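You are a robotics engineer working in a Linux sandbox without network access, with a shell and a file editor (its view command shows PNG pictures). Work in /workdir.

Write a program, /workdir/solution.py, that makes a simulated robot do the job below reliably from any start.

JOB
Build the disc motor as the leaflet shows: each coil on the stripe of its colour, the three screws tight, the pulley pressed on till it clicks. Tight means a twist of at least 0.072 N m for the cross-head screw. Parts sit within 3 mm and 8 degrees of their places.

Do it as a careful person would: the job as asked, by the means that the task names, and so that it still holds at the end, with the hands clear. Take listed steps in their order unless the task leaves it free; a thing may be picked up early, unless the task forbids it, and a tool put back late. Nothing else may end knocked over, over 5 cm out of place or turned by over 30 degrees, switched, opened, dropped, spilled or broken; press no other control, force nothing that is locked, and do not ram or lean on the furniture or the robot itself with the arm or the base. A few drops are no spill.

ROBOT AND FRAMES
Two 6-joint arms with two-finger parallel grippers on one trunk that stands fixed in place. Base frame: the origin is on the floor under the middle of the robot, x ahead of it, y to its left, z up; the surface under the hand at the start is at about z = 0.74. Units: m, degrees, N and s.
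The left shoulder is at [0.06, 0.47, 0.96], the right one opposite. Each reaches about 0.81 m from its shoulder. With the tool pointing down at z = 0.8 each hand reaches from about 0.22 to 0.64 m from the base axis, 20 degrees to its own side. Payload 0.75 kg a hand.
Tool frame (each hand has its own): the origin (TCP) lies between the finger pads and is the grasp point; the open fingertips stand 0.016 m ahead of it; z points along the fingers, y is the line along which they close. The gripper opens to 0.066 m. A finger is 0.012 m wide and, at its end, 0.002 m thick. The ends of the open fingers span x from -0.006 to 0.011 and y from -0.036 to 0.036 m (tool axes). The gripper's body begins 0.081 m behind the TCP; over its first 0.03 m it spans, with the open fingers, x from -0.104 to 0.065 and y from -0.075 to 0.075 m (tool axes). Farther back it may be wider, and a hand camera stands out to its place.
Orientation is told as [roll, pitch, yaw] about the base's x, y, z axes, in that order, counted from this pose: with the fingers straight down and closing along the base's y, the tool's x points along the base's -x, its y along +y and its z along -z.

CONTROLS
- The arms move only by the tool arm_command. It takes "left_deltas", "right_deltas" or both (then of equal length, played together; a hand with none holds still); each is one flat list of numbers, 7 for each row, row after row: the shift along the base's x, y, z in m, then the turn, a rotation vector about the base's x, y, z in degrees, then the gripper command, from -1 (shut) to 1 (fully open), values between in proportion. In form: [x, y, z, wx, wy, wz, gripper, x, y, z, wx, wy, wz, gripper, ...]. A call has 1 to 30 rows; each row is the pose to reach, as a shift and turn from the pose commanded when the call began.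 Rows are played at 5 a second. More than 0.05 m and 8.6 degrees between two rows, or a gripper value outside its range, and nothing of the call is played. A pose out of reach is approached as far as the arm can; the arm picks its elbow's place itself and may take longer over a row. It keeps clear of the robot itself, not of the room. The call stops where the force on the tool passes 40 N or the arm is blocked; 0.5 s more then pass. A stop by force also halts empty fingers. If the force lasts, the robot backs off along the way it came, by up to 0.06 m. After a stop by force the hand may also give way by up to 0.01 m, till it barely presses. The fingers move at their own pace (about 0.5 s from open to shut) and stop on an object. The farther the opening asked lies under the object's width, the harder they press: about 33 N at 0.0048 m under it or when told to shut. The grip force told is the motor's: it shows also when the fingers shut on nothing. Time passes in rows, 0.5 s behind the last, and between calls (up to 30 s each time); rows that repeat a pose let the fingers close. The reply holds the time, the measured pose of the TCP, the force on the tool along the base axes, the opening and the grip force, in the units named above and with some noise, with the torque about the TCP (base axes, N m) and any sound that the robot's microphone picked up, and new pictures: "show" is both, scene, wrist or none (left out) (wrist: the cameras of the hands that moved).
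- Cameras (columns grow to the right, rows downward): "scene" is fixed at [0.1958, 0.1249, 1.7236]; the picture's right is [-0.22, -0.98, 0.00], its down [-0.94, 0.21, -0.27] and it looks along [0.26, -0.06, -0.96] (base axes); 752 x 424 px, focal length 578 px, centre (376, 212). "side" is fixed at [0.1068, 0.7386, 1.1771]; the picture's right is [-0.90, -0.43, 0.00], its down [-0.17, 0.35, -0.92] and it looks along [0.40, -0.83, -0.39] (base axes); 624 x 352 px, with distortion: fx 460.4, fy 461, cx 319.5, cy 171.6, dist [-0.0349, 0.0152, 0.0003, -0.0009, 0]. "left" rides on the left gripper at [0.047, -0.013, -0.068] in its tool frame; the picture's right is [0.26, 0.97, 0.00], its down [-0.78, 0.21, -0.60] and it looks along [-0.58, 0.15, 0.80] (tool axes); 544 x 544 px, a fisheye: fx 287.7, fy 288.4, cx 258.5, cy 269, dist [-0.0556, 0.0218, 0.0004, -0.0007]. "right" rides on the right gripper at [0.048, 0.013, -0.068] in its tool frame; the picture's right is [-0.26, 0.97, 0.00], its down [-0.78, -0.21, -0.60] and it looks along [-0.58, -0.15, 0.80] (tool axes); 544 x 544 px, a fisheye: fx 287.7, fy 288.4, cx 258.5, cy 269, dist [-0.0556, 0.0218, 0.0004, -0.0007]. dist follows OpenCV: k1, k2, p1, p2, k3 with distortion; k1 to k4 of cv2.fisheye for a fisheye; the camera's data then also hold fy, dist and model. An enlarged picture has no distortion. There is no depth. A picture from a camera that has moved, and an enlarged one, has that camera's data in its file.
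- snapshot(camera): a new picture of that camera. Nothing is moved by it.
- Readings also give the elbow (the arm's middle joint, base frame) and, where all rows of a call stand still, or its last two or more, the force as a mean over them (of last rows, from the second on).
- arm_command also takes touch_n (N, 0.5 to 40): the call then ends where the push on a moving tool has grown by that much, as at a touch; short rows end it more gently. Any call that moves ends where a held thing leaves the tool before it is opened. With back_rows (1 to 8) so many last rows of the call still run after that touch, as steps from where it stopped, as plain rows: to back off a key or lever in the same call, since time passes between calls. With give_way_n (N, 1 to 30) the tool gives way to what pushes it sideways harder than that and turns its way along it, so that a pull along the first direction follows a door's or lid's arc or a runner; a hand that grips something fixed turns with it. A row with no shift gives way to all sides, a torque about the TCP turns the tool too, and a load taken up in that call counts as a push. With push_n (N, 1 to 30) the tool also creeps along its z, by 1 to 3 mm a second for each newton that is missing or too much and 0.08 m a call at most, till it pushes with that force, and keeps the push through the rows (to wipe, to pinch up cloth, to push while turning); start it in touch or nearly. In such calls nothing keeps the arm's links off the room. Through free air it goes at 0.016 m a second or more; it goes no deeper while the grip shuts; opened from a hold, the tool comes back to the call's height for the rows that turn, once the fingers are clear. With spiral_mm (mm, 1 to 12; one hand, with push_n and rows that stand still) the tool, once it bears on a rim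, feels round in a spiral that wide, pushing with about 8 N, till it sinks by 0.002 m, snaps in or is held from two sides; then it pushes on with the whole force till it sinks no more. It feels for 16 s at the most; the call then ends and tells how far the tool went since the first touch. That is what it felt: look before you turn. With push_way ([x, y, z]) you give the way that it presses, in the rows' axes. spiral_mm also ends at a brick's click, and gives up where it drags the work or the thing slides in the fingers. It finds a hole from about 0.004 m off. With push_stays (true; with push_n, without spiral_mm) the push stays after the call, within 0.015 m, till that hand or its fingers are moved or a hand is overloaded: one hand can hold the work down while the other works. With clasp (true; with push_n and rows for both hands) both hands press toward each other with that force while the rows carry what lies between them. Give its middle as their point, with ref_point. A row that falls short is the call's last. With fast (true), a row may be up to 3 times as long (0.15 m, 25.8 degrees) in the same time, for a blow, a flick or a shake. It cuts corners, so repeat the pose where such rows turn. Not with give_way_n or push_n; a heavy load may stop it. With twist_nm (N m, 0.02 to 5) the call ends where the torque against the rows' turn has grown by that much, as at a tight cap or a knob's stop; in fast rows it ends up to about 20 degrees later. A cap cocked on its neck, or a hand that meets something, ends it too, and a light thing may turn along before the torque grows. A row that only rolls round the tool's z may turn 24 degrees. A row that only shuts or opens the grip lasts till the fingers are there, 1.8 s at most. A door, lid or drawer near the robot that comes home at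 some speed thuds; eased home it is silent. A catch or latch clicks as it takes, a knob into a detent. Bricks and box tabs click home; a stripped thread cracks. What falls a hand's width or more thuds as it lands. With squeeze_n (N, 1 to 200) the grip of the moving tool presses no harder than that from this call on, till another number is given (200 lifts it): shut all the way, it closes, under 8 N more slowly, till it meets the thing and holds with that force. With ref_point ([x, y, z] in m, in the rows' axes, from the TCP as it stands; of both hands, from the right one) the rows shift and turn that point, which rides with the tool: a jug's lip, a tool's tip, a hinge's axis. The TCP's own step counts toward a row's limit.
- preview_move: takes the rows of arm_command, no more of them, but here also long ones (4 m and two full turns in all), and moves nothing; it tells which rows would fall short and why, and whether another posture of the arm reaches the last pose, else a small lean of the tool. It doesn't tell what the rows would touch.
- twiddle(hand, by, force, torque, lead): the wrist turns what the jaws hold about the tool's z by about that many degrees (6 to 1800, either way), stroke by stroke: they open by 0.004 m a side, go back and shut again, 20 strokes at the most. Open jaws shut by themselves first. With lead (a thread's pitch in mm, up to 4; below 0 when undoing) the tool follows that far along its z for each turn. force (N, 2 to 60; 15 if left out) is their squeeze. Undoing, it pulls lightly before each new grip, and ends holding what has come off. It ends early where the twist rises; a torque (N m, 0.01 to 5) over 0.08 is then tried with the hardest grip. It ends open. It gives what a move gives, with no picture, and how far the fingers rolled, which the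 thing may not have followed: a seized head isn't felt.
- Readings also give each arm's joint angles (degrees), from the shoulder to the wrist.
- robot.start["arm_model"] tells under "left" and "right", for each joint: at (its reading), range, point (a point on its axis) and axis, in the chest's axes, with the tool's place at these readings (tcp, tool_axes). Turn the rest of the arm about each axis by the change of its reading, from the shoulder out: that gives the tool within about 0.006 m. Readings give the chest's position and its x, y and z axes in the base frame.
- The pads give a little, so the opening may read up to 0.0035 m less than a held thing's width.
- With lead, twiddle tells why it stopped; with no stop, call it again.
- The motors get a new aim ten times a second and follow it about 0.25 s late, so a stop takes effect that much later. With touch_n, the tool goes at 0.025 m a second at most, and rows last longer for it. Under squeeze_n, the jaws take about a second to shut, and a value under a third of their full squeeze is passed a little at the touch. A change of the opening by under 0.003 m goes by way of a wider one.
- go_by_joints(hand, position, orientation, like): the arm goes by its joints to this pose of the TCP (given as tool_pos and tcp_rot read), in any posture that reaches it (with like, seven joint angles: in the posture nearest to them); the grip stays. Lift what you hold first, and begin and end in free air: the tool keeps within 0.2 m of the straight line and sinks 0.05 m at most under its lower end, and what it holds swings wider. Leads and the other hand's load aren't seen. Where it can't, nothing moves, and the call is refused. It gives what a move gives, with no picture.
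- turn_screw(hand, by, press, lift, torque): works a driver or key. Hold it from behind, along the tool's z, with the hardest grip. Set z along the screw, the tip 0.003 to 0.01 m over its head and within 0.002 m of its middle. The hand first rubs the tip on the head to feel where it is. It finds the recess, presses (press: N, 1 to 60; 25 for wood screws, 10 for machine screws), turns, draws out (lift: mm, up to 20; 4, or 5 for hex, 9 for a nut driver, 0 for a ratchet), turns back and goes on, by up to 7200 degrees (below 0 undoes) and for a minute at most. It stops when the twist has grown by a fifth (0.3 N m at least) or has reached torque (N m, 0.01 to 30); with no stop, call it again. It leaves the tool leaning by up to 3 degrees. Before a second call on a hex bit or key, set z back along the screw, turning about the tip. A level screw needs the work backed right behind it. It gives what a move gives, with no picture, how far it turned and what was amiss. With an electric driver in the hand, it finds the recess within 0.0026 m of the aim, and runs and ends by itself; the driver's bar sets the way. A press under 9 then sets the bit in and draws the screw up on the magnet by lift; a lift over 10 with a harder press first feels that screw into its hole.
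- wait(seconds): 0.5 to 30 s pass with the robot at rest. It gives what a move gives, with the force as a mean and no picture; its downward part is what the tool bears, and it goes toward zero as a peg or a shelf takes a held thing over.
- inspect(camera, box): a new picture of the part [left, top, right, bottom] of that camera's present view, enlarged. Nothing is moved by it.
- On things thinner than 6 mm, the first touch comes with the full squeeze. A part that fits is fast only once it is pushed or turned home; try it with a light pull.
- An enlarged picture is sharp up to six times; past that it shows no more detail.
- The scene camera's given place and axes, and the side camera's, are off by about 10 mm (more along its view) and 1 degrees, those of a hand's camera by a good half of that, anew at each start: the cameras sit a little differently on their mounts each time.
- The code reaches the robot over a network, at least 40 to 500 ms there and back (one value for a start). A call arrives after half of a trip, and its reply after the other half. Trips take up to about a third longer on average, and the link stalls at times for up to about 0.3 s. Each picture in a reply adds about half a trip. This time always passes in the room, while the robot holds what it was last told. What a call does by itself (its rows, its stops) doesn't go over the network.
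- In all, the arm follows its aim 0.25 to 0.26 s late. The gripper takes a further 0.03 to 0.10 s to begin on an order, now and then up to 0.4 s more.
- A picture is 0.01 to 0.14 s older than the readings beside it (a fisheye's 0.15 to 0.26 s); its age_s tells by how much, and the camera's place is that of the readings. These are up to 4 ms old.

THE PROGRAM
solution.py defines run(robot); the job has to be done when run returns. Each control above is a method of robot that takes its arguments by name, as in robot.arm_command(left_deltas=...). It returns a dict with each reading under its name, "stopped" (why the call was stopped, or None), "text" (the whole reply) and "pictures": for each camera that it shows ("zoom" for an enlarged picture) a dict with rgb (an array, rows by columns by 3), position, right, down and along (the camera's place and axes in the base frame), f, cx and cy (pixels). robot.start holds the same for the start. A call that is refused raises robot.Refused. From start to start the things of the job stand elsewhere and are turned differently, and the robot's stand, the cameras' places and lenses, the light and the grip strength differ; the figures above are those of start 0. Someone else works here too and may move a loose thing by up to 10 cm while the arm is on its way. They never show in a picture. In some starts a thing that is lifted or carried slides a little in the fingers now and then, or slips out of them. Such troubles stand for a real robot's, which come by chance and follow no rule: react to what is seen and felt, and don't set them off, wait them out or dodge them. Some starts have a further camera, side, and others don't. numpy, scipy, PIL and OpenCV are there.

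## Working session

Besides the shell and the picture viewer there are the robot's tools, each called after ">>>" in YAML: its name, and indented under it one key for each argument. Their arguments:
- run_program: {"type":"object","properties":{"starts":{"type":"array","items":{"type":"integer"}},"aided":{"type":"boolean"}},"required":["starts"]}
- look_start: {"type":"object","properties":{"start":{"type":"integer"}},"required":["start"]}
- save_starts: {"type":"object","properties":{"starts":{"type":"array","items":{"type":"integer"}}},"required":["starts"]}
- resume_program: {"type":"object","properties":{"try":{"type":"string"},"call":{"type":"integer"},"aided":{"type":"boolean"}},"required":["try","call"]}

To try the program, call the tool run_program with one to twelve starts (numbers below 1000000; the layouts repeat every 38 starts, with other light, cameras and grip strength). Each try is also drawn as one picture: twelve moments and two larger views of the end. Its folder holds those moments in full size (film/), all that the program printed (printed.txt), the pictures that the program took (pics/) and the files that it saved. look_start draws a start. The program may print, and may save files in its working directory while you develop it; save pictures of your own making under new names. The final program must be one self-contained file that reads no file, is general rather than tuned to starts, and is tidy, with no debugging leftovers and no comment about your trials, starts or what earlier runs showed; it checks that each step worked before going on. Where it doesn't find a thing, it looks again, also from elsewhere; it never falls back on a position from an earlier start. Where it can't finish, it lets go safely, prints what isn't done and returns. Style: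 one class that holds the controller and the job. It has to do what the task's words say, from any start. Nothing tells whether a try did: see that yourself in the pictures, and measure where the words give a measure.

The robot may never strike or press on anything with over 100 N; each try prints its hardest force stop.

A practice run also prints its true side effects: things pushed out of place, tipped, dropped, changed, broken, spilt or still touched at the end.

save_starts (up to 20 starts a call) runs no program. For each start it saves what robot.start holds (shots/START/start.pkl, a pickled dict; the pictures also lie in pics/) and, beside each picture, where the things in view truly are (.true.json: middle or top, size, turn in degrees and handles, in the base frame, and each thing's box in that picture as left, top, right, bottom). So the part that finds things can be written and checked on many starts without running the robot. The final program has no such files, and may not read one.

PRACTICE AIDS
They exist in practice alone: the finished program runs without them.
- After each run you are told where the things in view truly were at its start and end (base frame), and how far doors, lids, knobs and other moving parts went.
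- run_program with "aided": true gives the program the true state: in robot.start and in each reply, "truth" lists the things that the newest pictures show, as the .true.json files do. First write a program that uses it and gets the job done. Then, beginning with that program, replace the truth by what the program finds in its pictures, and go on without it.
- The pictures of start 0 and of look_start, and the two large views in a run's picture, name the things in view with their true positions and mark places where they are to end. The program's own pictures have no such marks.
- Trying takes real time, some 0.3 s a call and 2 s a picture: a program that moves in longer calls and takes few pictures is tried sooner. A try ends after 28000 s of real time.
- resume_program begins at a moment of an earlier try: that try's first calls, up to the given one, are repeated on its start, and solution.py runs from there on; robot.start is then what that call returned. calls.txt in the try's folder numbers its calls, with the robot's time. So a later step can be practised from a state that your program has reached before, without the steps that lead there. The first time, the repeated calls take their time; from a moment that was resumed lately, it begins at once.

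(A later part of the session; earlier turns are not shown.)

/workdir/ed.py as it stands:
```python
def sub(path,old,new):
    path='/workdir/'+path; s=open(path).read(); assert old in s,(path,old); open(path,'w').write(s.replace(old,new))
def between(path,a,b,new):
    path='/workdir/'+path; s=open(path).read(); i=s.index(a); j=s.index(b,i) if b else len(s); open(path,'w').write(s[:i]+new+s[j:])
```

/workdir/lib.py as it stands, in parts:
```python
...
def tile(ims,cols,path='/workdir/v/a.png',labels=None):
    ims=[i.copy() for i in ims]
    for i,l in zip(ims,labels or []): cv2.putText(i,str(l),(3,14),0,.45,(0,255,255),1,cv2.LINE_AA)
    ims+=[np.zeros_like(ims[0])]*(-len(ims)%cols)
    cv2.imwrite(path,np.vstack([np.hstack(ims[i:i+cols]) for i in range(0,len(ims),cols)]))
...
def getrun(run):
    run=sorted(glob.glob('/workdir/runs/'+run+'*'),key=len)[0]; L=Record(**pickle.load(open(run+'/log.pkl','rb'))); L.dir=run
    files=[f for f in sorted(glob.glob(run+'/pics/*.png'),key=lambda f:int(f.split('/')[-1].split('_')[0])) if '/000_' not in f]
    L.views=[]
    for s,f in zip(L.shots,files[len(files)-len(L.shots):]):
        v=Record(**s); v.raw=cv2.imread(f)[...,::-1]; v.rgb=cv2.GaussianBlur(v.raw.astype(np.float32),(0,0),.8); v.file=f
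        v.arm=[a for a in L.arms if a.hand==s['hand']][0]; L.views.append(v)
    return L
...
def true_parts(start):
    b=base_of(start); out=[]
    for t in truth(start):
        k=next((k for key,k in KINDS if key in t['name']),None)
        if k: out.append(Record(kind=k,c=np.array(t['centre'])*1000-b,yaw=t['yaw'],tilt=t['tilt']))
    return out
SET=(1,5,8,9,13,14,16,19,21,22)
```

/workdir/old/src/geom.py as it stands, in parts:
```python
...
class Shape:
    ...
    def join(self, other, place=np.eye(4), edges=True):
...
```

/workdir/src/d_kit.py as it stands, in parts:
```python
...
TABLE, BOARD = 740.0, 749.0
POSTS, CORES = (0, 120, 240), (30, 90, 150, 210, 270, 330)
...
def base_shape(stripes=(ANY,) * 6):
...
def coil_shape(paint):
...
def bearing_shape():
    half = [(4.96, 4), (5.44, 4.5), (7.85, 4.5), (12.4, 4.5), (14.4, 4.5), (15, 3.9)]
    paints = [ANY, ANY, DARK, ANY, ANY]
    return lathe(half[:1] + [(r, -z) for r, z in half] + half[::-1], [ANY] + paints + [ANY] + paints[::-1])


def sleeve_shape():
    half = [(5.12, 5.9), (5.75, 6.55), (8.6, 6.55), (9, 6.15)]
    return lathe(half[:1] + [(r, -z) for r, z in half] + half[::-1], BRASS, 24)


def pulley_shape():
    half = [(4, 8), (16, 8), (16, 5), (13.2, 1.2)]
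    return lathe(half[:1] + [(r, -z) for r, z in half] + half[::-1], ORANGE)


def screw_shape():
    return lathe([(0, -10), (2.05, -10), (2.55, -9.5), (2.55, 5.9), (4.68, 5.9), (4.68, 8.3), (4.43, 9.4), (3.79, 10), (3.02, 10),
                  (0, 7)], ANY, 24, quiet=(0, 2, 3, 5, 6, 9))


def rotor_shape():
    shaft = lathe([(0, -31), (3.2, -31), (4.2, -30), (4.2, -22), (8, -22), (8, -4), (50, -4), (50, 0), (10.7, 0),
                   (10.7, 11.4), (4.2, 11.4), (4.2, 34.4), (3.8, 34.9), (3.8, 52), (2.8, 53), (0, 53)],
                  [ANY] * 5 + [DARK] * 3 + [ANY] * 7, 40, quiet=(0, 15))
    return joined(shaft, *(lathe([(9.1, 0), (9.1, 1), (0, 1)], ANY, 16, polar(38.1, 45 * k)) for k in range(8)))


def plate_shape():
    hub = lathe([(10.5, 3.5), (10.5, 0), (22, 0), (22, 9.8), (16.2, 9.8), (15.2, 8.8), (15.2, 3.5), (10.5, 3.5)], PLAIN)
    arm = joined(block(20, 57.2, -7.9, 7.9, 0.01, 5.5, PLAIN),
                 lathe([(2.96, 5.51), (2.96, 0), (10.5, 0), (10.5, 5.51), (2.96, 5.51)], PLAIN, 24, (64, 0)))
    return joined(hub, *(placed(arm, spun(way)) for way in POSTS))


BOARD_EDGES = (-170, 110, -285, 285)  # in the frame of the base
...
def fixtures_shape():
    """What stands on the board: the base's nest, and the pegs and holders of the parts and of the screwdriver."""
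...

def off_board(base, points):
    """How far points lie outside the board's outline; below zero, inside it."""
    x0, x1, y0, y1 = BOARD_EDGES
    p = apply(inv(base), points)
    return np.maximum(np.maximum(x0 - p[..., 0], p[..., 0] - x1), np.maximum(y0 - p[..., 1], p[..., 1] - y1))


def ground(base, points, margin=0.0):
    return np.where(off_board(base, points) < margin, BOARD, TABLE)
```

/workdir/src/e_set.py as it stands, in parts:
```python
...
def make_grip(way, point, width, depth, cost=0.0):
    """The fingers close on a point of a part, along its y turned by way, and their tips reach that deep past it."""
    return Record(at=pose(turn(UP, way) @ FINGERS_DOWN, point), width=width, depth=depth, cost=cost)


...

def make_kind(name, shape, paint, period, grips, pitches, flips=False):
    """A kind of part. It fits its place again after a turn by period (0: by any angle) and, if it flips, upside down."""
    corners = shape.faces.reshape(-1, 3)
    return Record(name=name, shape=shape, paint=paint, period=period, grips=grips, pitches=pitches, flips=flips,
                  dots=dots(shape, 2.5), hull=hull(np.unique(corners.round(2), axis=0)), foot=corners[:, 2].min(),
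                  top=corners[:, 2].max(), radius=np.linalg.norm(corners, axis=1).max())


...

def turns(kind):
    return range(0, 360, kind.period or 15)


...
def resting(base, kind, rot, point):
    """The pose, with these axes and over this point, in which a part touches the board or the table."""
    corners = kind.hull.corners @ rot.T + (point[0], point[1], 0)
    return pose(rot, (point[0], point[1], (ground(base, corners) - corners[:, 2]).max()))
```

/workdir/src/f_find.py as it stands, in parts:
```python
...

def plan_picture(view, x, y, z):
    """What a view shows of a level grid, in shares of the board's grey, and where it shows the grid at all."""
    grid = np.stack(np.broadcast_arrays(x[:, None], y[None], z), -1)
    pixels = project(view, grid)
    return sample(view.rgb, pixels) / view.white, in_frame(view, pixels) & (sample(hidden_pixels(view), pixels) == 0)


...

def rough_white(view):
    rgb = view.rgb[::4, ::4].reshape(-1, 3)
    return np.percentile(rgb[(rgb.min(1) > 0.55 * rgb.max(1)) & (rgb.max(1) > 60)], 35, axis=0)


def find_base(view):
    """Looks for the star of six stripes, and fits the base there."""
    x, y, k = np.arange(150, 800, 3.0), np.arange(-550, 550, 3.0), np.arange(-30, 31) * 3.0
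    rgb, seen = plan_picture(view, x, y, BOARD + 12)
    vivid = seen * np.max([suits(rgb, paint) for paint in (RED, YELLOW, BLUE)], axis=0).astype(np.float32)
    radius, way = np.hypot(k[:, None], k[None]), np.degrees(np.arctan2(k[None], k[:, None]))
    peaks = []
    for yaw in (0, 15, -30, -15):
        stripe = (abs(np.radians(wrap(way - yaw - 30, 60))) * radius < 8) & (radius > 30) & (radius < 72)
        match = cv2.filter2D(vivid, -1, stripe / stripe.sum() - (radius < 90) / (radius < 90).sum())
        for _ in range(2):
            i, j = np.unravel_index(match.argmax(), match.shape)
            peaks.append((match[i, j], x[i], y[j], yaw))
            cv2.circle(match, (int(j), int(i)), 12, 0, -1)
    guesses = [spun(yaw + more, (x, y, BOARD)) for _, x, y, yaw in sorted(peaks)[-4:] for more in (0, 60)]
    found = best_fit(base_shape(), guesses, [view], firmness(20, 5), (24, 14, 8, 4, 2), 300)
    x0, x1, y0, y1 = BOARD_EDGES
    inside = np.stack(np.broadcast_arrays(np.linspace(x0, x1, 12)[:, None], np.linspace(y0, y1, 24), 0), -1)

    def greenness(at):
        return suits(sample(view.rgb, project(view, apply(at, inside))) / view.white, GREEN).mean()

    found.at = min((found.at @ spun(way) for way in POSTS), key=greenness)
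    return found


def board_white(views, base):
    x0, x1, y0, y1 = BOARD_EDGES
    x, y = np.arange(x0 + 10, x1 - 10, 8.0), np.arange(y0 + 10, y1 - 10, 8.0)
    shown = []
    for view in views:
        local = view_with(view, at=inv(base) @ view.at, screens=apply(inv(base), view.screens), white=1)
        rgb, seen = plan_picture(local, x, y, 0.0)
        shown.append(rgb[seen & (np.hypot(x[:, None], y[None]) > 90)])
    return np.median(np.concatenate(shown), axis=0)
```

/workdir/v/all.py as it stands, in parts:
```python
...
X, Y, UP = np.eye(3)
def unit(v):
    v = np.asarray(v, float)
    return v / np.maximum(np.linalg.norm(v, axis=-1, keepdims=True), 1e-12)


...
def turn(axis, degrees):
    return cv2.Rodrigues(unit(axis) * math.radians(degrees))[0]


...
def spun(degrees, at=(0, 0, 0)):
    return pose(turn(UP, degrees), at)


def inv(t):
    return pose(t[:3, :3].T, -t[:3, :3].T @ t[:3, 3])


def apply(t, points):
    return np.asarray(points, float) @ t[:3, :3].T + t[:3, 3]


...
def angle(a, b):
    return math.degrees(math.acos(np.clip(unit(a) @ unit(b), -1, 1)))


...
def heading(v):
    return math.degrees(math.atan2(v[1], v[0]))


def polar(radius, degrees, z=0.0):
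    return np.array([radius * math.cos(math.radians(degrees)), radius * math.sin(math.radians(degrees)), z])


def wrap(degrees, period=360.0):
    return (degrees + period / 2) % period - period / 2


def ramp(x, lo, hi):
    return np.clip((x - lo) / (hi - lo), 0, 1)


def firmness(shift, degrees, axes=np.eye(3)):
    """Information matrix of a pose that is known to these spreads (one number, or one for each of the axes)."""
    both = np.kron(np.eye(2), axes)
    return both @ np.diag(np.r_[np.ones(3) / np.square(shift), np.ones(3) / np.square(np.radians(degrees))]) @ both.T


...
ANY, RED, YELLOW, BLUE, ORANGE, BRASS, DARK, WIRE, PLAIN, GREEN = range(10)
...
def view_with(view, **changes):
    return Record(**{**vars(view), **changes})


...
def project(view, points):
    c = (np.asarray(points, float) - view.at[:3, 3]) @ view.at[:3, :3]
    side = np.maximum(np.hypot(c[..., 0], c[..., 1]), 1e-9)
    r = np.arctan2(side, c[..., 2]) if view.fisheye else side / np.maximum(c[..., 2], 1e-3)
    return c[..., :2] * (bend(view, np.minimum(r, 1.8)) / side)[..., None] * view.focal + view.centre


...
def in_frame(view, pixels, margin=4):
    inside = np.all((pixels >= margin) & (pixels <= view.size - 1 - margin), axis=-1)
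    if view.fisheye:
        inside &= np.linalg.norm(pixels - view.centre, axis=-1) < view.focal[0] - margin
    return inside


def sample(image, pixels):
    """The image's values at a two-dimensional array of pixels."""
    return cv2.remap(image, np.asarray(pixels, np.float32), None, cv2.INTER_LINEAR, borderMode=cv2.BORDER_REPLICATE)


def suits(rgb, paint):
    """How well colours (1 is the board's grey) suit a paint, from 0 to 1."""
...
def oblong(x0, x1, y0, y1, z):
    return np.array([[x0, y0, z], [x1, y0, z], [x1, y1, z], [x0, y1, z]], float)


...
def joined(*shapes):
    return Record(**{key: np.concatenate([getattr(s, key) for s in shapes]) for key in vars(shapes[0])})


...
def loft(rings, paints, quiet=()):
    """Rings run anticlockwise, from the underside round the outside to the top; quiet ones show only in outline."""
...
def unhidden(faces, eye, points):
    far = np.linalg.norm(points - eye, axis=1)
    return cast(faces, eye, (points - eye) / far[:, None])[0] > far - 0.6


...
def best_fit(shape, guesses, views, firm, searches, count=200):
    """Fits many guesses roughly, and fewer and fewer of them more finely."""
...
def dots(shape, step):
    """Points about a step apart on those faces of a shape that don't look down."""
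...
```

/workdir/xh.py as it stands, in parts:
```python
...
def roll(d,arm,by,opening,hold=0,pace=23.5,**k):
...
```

View /workdir/v/a.png

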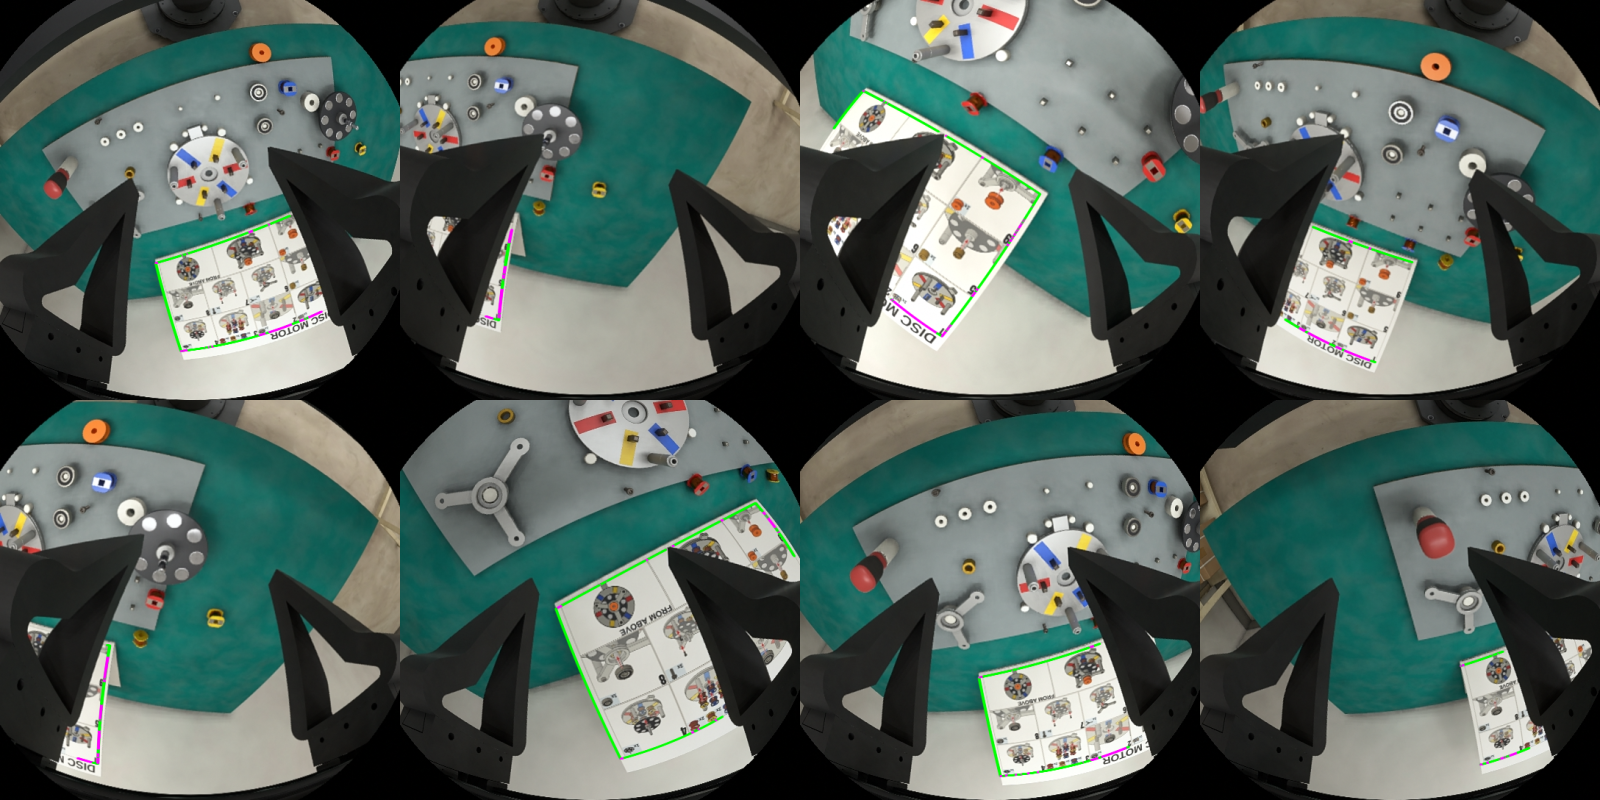

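```bash
cd /workdir; python3 - <<'E'
exec(open('ed.py').read())
sub('src/d_kit.py','''def off_board(''','''def leaflet_shape():
    """The leaflet on its stand, from the middle of its foot."""
    return loft([oblong(-3, 160, -214, 214, 0), oblong(-3, 160, -214, 214, 7), oblong(146, 160, -214, 214, 272),
                 oblong(150, 150, 0, 0, 272)], ANY)


def off_board(''')
between('src/f_find.py','def plan_picture','def rough_white','''def grid_of(x, y, z):
    return np.stack(np.broadcast_arrays(x[:, None], y[None], z), -1).astype(float)


def hidden_pixels(view, faces):
    mask = np.zeros(view.rgb.shape[:2], np.uint8)
    sizes = np.linalg.norm(faces - np.roll(faces, 1, 1), axis=2).max(1)
    for some, n in ((faces[sizes <= 30], 1), (faces[sizes > 30], 6)):
        share = np.arange(n)[:, None, None, None] / n
        rims = project(view, some * (1 - share) + np.roll(some, -1, 1) * share)
        for rim in rims.transpose(1, 2, 0, 3).reshape(-1, 3 * n, 2).round().astype(np.int32):
            cv2.fillPoly(mask, [rim], 255)
    return cv2.dilate(mask, np.ones((5, 5), np.uint8))


def shown(view, points):
    """The pixels of an array of points, and whether they are in plain sight."""
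    pixels = project(view, points)
    return pixels, in_frame(view, pixels) & (sample(hidden_pixels(view, view.screens), pixels) == 0)


def votes(views, measure, points):
    """The mean, over the views that show them, of a measure of the picture at an array of points."""
    total, weight = 0.0, 0.15
    for view in views:
        pixels, seen = shown(view, points)
        near = seen * np.minimum(250 / np.linalg.norm(points - view.at[:3, 3], axis=-1), 1.3) ** 2
        total, weight = total + near * sample(measure(view).astype(np.float32), pixels), weight + near
    return total / weight


def painted(*paints):
    return lambda view: np.max([suits(view.rgb / view.white, paint) for paint in paints], axis=0)


''')
sub('src/f_find.py','''    rgb, seen = plan_picture(view, x, y, BOARD + 12)
    vivid = seen * np.max([suits(rgb, paint) for paint in (RED, YELLOW, BLUE)], axis=0).astype(np.float32)
''','''    vivid = votes([view], painted(RED, YELLOW, BLUE), grid_of(x, y, BOARD + 12))
''')
sub('src/f_find.py','''    inside = np.stack(np.broadcast_arrays(np.linspace(x0, x1, 12)[:, None], np.linspace(y0, y1, 24), 0), -1)
''','''    inside = grid_of(np.linspace(x0, x1, 12), np.linspace(y0, y1, 24), 0)
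''')
between('src/f_find.py','def board_white',None,'''def board_white(views, base):
    x0, x1, y0, y1 = BOARD_EDGES
    grid, colours = grid_of(np.arange(x0 + 10, x1 - 10, 8), np.arange(y0 + 10, y1 - 10, 8), 0), []
    for view in views:
        pixels, seen = shown(view, apply(base, grid))
        colours.append(sample(view.rgb, pixels)[seen & (np.linalg.norm(grid, axis=-1) > 90)])
    return np.median(np.concatenate(colours), axis=0)


def read_stripes(views, base):
    """The colour of the stripe under each core."""
    points = np.array([apply(base @ spun(way), grid_of(np.arange(48, 70, 3), np.arange(-5, 6, 5), 12)).reshape(-1, 3)
                       for way in CORES])
    return tuple(np.array(list(COILS))[np.argmax([votes(views, painted(paint), points).mean(1) for paint in COILS], axis=0)])


def find_leaflet(views, base):
    """The middle of the leaflet's foot: the near edge of the big patch beyond the board that isn't table."""
    x, y = np.arange(BOARD_EDGES[1] + 4, 300, 2.0), np.arange(-450, 450, 2.0)
    patch = votes(views, lambda view: 1 - painted(GREEN)(view), apply(base, grid_of(x, y, TABLE - BOARD))) > 0.55
    patch = cv2.morphologyEx(patch.astype(np.uint8), cv2.MORPH_OPEN, np.ones((21, 21), np.uint8))
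    y, foot = y[patch.any(0)], x[patch.argmax(0)[patch.any(0)]]
    if len(y) < 100:
        return None
    on = abs(y - np.median(y)) < 150
    for tolerance in (15, 6, 6):
        line = np.polyfit(y[on], foot[on], 1)
        on = abs(np.polyval(line, y) - foot) < tolerance
    middle = (y[on].min() + y[on].max()) / 2
    return base @ spun(-math.degrees(math.atan(line[0])), (np.polyval(line, middle), middle, TABLE - BOARD))


def evidence(kind):
    """A measure of how much each pixel of a view looks like a part of this kind."""
    def dark_spots(view):
        around = cv2.morphologyEx(view.rgb[..., 1], cv2.MORPH_CLOSE, cv2.getStructuringElement(cv2.MORPH_ELLIPSE, (21, 21)))
        return ramp(1 - view.rgb[..., 1] / (around + 1), 0.12, 0.4) * (1 - painted(GREEN)(view))

    def edginess(view):
        grey = np.log(view.rgb[..., 0] + view.rgb[..., 1] + 30)
        return ramp(cv2.morphologyEx(grey, cv2.MORPH_GRADIENT, np.ones((5, 5), np.uint8)), 0.08, 0.3)

    return dark_spots if kind is SCREW else edginess if kind.paint == ANY else painted(kind.paint)


def spots(views, base, kind, count):
    """The places where the views best agree that something looks like a part of this kind, with their weight."""
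    points = apply(base, grid_of(np.arange(-230, 290, 2.0), np.arange(-440, 500, 2.0), 0))
    points[..., 2] = ground(base, points)
    size, measure = kind.blob, evidence(kind)
    layers = [votes(views, measure, points + UP * height) for height in kind.heights]
    weight, out = np.max([cv2.GaussianBlur(layer, (0, 0), size / 5) for layer in layers], axis=0), []
    for _ in range(count):
        i, j = np.unravel_index(weight.argmax(), weight.shape)
        out.append(Record(point=points[i, j], weight=weight[i, j]))
        cv2.circle(weight, (int(j), int(i)), int(size * 0.8), 0, -1)
    return [spot for spot in out if spot.weight > max(0.08, 0.25 * out[0].weight)]


def attitudes(kind):
    """The ways in which a part may be turned when it rests somewhere: upright, leaning, lying or upside down."""
    leans = [(0, 0)] + [(kind.lean, way) for way in range(0, 360, 60)]
    leans += [(90, way) for way in range(0, 180 if kind.flips else 360, 30) if kind.lies] + [(180, 0)] * (not kind.flips)
    return [turn(polar(1, way), tilt) @ turn(UP, spin) for tilt, way in leans for spin in kind.spins[::1 + (tilt == 90)]]


def best_views(views, point, count):
    """The nearest views that show a point, from different sides as far as possible."""
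    left = [view for view in views if in_frame(view, project(view, point), 14) and unhidden(view.screens, view.at[:3, 3], point[None])[0]]
    chosen = []
    while left and len(chosen) < count:
        def merit(view):
            apart = min([angle(view.at[:3, 3] - point, other.at[:3, 3] - point) for other in chosen] + [25])
            return view.focal[0] / np.linalg.norm(view.at[:3, 3] - point) * (apart + 15)
        chosen.append(left.pop(int(np.argmax([merit(view) for view in left]))))
    return chosen


def near_view(view, point, radius):
    """The view with only those screens that may hide something within a radius of a point."""
    sight = point - view.at[:3, 3]
    corners = view.screens - view.at[:3, 3]
    middle, size = corners.mean(1), np.linalg.norm(corners - corners.mean(1, keepdims=True), axis=2).max(1, initial=0)
    return view_with(view, screens=view.screens[np.linalg.norm(np.cross(middle, unit(sight)), axis=1) < radius + size])


def recognise(views, base, kind, point):
    """The pose in which a part of this kind, resting near a point, best explains the views."""
    views = [near_view(view, point + UP * 8, kind.radius + 20) for view in best_views(views, point - UP * kind.foot, 3)]
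    guesses = [resting(base, kind, rot, point) for rot in attitudes(kind)]
    reach = kind.blob / 2
    return best_fit(kind.shape, guesses, views, firmness(reach, 15), (reach + 3, reach * 0.7 + 2, 4, 3, 3, 3), 120)
''')
between('src/e_set.py','def make_kind','def turns','''def make_kind(name, shape, paint, grips, **traits):
    """A kind of part. It fits its place again after a turn by period (0: by any angle) and, if it flips, upside down.
    It shows as a blob of some radius at one of some heights; it may lean, lie and be spun in ways that tell apart."""
    corners = shape.faces.reshape(-1, 3)
    traits = {**dict(period=0, flips=False, lies=False, lean=28, spins=(0,), heights=(9,), pitches=60), **traits}
    return Record(name=name, shape=shape, paint=paint, grips=grips, dots=dots(shape, 2.5), foot=corners[:, 2].min(),
                  hull=hull(np.unique(corners.round(2), axis=0)), top=corners[:, 2].max(),
                  radius=np.linalg.norm(corners, axis=1).max(), **traits)


COIL_GRIPS = [make_grip(way, (0, 0, 8.6), width, 8, cost)
              for way, width, cost in ((0, 23.8, 0), (90, 26, 0.3), (50, 27.9, 1), (130, 27.9, 1))]
COILS = {paint: make_kind(name + " coil", coil_shape(paint), paint, COIL_GRIPS, period=180, lies=True, spins=(0, 45, 90, 135),
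                          blob=13, heights=(12,)) for paint, name in ((RED, "red"), (YELLOW, "yellow"), (BLUE, "blue"))}
BEARING = make_kind("bearing", bearing_shape(), ANY, [make_grip(0, (0, 0, 2.5), 30, 2.5)], flips=True, lean=18, blob=15,
                    heights=(9, 17), pitches=45)
SLEEVE = make_kind("sleeve", sleeve_shape(), BRASS, [make_grip(0, (0, 0, 1.5), 18, 3.5)], flips=True, lies=True, blob=9)
PULLEY = make_kind("pulley", pulley_shape(), ORANGE, [make_grip(0, (0, 0, 6.5), 32, 7)], flips=True, lies=True, blob=16,
                   heights=(13,))
SCREW = make_kind("screw", screw_shape(), ANY, [make_grip(0, (0, 0, 7.6), 9.2, 3)], lies=True, lean=60, blob=6, heights=(4, 16))
ROTOR = make_kind("rotor", rotor_shape(), DARK, [make_grip(0, (0, 0, 44), 7.6, 6)], lean=24, spins=(0, 22), blob=40,
                  heights=(31, 42), pitches=55)
PLATE = make_kind("plate", plate_shape(), ANY, [make_grip(way, (38, 0, 2.7), 15.8, 4) for way in (0, 180)], period=120, lean=7,
                  spins=range(0, 120, 20), blob=30, heights=(7, 21), pitches=45)


''')
E
cat > v/t4.py <<'E'
exec(open('/workdir/lib.py').read())
ims=[];lab=[]
for s in [int(a) for a in sys.argv[1:]] or SET:
    L=getrun('028_start%d'%s); base=L.base; t0=time.time()
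    stripes=read_stripes(L.views,base); lf=find_leaflet(L.views,base)
    faces=np.concatenate([apply(base,joined(base_shape(),fixtures_shape()).faces),apply(lf,leaflet_shape().faces)])
    T=true_parts(s); print('=====',s,stripes,time.time()-t0)
    for kind,n in ((ROTOR,1),(PLATE,1),(BEARING,2),(PULLEY,1),*((k,2) for k in COILS.values()),(SLEEVE,1),(SCREW,3)):
        t0=time.time()
        V=[view_with(v,screens=np.r_[v.screens,faces]) for v in L.views]
        S=spots(V,base,kind,n+2); t1=time.time()
        F=[recognise(V,base,kind,sp.point) for sp in S]
        for sp,f in zip(S,F): f.w=sp.weight
        F.sort(key=lambda f:-f.score-f.w/2)
        print(kind.name,'%.1f %.1f'%(t1-t0,time.time()-t1),' '.join('%.2f/%.2f'%(f.w,f.score) for f in F))
        for f in F[:n]:
            r=inv(base)@f.at; c=apply(r,{ROTOR.name:(0,0,11),PLATE.name:(16,0,5)}.get(kind.name,(0,0,0)))
            t=min([t for t in T if t.kind is kind],key=lambda t:np.linalg.norm(t.c-c))
            print('    ',c.round(),c-t.c,'tilt %.0f/%d'%(angle(r[:3,2],UP),t.tilt),'yaw %.0f'%wrap(heading(r[:3,0])-t.yaw,180) if kind.period else '')
            faces=np.r_[faces,apply(f.at,kind.shape.faces)]
E
time python3 v/t4.py 1 22
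```

```text
===== 1 (np.int64(3), np.int64(1), np.int64(2), np.int64(3), np.int64(1), np.int64(2)) 0.4009532928466797
rotor 0.7 0.8 0.64/0.67 0.49/0.21 0.37/0.20
     [-59. 270.  42.] [-0.19 -0.04 -0.26] tilt 0/0 
plate 0.7 2.3 0.79/0.10 0.77/0.09 0.77/0.07
     [123. 187.  16.] [ 82.07 376.84  -3.03] tilt 174/0 yaw 85
bearing 0.7 0.5 0.89/0.41 0.90/0.39 0.91/0.38 0.85/0.30
     [133. 264.   6.] [198.13 148.58  -6.1 ] tilt 37/0 
     [124.  62.  -1.] [188.72 -52.55 -13.09] tilt 42/0 
pulley 0.4 0.3 0.91/0.75 0.30/0.16
     [-188.  139.   -0.] [-0.12  0.16  0.98] tilt 0/0 
red coil 0.4 2.4 0.65/0.70 0.45/0.33 0.29/0.28 0.21/0.27
     [ 33. 274.  11.] [-0.21  0.51  1.73] tilt 1/0 yaw 0
     [ 49. 273.   9.] [15.65  0.02 -0.3 ] tilt 78/0 yaw 1
yellow coil 0.5 2.2 0.76/0.74 0.40/0.38 0.53/0.29 0.25/0.34
     [ 49. 378.   1.] [0.17 0.64 1.31] tilt 1/0 yaw 0
     [ 66. 382.  -1.] [17.02  4.95 -0.94] tilt 99/0 yaw 81
blue coil 0.4 2.3 0.60/0.64 0.42/0.62 0.34/0.63 0.20/0.28
     [-122.  171.   10.] [0.03 0.07 0.52] tilt 1/0 yaw -1
     [-122.  171.    9.] [0.12 0.11 0.47] tilt 0/0 yaw -1
sleeve 0.4 0.5 0.86/0.53 0.33/0.63 0.34/0.35
     [ -52. -133.    6.] [ 0.13 -0.12  0.12] tilt 1/0 
screw 1.2 1.1 0.87/0.68 0.87/0.59 0.87/0.43 0.83/0.42 0.83/0.35
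     [106. 187.   3.] [189.44  36.62  -7.12] tilt 54/0 
     [120. 174.   2.] [202.73  24.13  -7.83] tilt 89/0 
     [-70. 223.   2.] [13.2  73.49 -8.41] tilt 69/0 
===== 22 (np.int64(3), np.int64(1), np.int64(2), np.int64(3), np.int64(1), np.int64(2)) 0.3913278579711914
rotor 0.7 0.8 0.63/0.32 0.56/0.19 0.40/0.12
     [-86. 218.  36.] [  3.94   3.3  -13.17] tilt 19/0 
plate 0.7 2.4 0.80/0.12 0.74/0.09 0.73/0.07
     [106.  47.  27.] [ 65.17 236.67   8.45] tilt 15/0 yaw 6
bearing 0.7 0.5 0.92/0.44 0.86/0.46 0.87/0.42 0.89/0.38
     [-69. 311.   1.] [ -4.13 195.96 -11.16] tilt 27/0 
     [124. 288.  -3.] [189.34 173.33 -14.65] tilt 9/0 
pulley 0.4 0.5 0.84/0.58 0.35/0.23 0.33/0.19
     [-149. -172.    8.] [-0.08 -0.05  0.16] tilt 1/0 
red coil 0.4 2.2 0.72/0.74 0.70/0.70 0.37/0.72 0.45/0.39
     [-157.  -14.   10.] [0.14 0.13 1.04] tilt 1/0 yaw -0
     [-188.  300.    2.] [0.32 0.69 1.67] tilt 0/0 yaw 0
yellow coil 0.4 2.3 0.65/0.73 0.40/0.73 0.59/0.31 0.31/0.30
     [ 72. 318.   2.] [-0.68 -0.02  1.67] tilt 1/0 yaw 0
     [ 72. 318.   2.] [-0.7  -0.06  1.71] tilt 1/0 yaw 0
blue coil 0.4 2.5 0.28/0.60 0.32/0.42 0.23/0.39 0.10/0.30
     [117.  24.  10.] [-1.56 -0.54  3.28] tilt 135/46 yaw 2
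     [110.  32.  14.] [-8.92  7.42  6.94] tilt 47/46 yaw -77
sleeve 0.5 0.3 0.87/0.58 0.59/0.43
     [ -40. -216.    6.] [-0.11 -0.09 -0.03] tilt 2/0 
screw 1.2 1.0 0.75/0.64 0.84/0.58 0.76/0.57 0.74/0.43 0.74/0.37
     [-181. -104.   -5.] [0.4  0.01 0.87] tilt 86/81 
     [ 2. -6. -4.] [  1.11 -99.37 -14.31] tilt 89/0 
     [-68. 124.   4.] [-68.96  31.06  -6.33] tilt 36/0 
real	0m37.477s
user	0m37.361s
sys	0m0.528s
```

```bash
cd /workdir; cat > v/t5.py <<'E'
exec(open('/workdir/lib.py').read())
ims=[];lab=[]
for s in SET:
    L=getrun('028_start%d'%s); base=L.base
    for t in [t for t in true_parts(s) if t.tilt>5 and t.kind.period or t.tilt>5 and t.kind is SLEEVE]:
        p=apply(base,t.c)
        V=best_views(L.views,p,4)
        for k in range(4):
            if k<len(V):
                v=V[k]; c=project(v,p); h=28; sc=140/2/h
                M=np.array([[sc,0,70-c[0]*sc],[0,sc,70-c[1]*sc]])
                ims.append(cv2.warpAffine(np.ascontiguousarray(v.raw[...,::-1]),M,(140,140),flags=cv2.INTER_CUBIC)); lab.append('%d %d t%d'%(s,np.linalg.norm(v.at[:3,3]-p),t.tilt))
            else: ims.append(np.zeros((140,140,3),'u1')); lab.append('')
tile(ims,12,labels=lab)
E
python3 v/t5.py
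```

```text
(no output)
```

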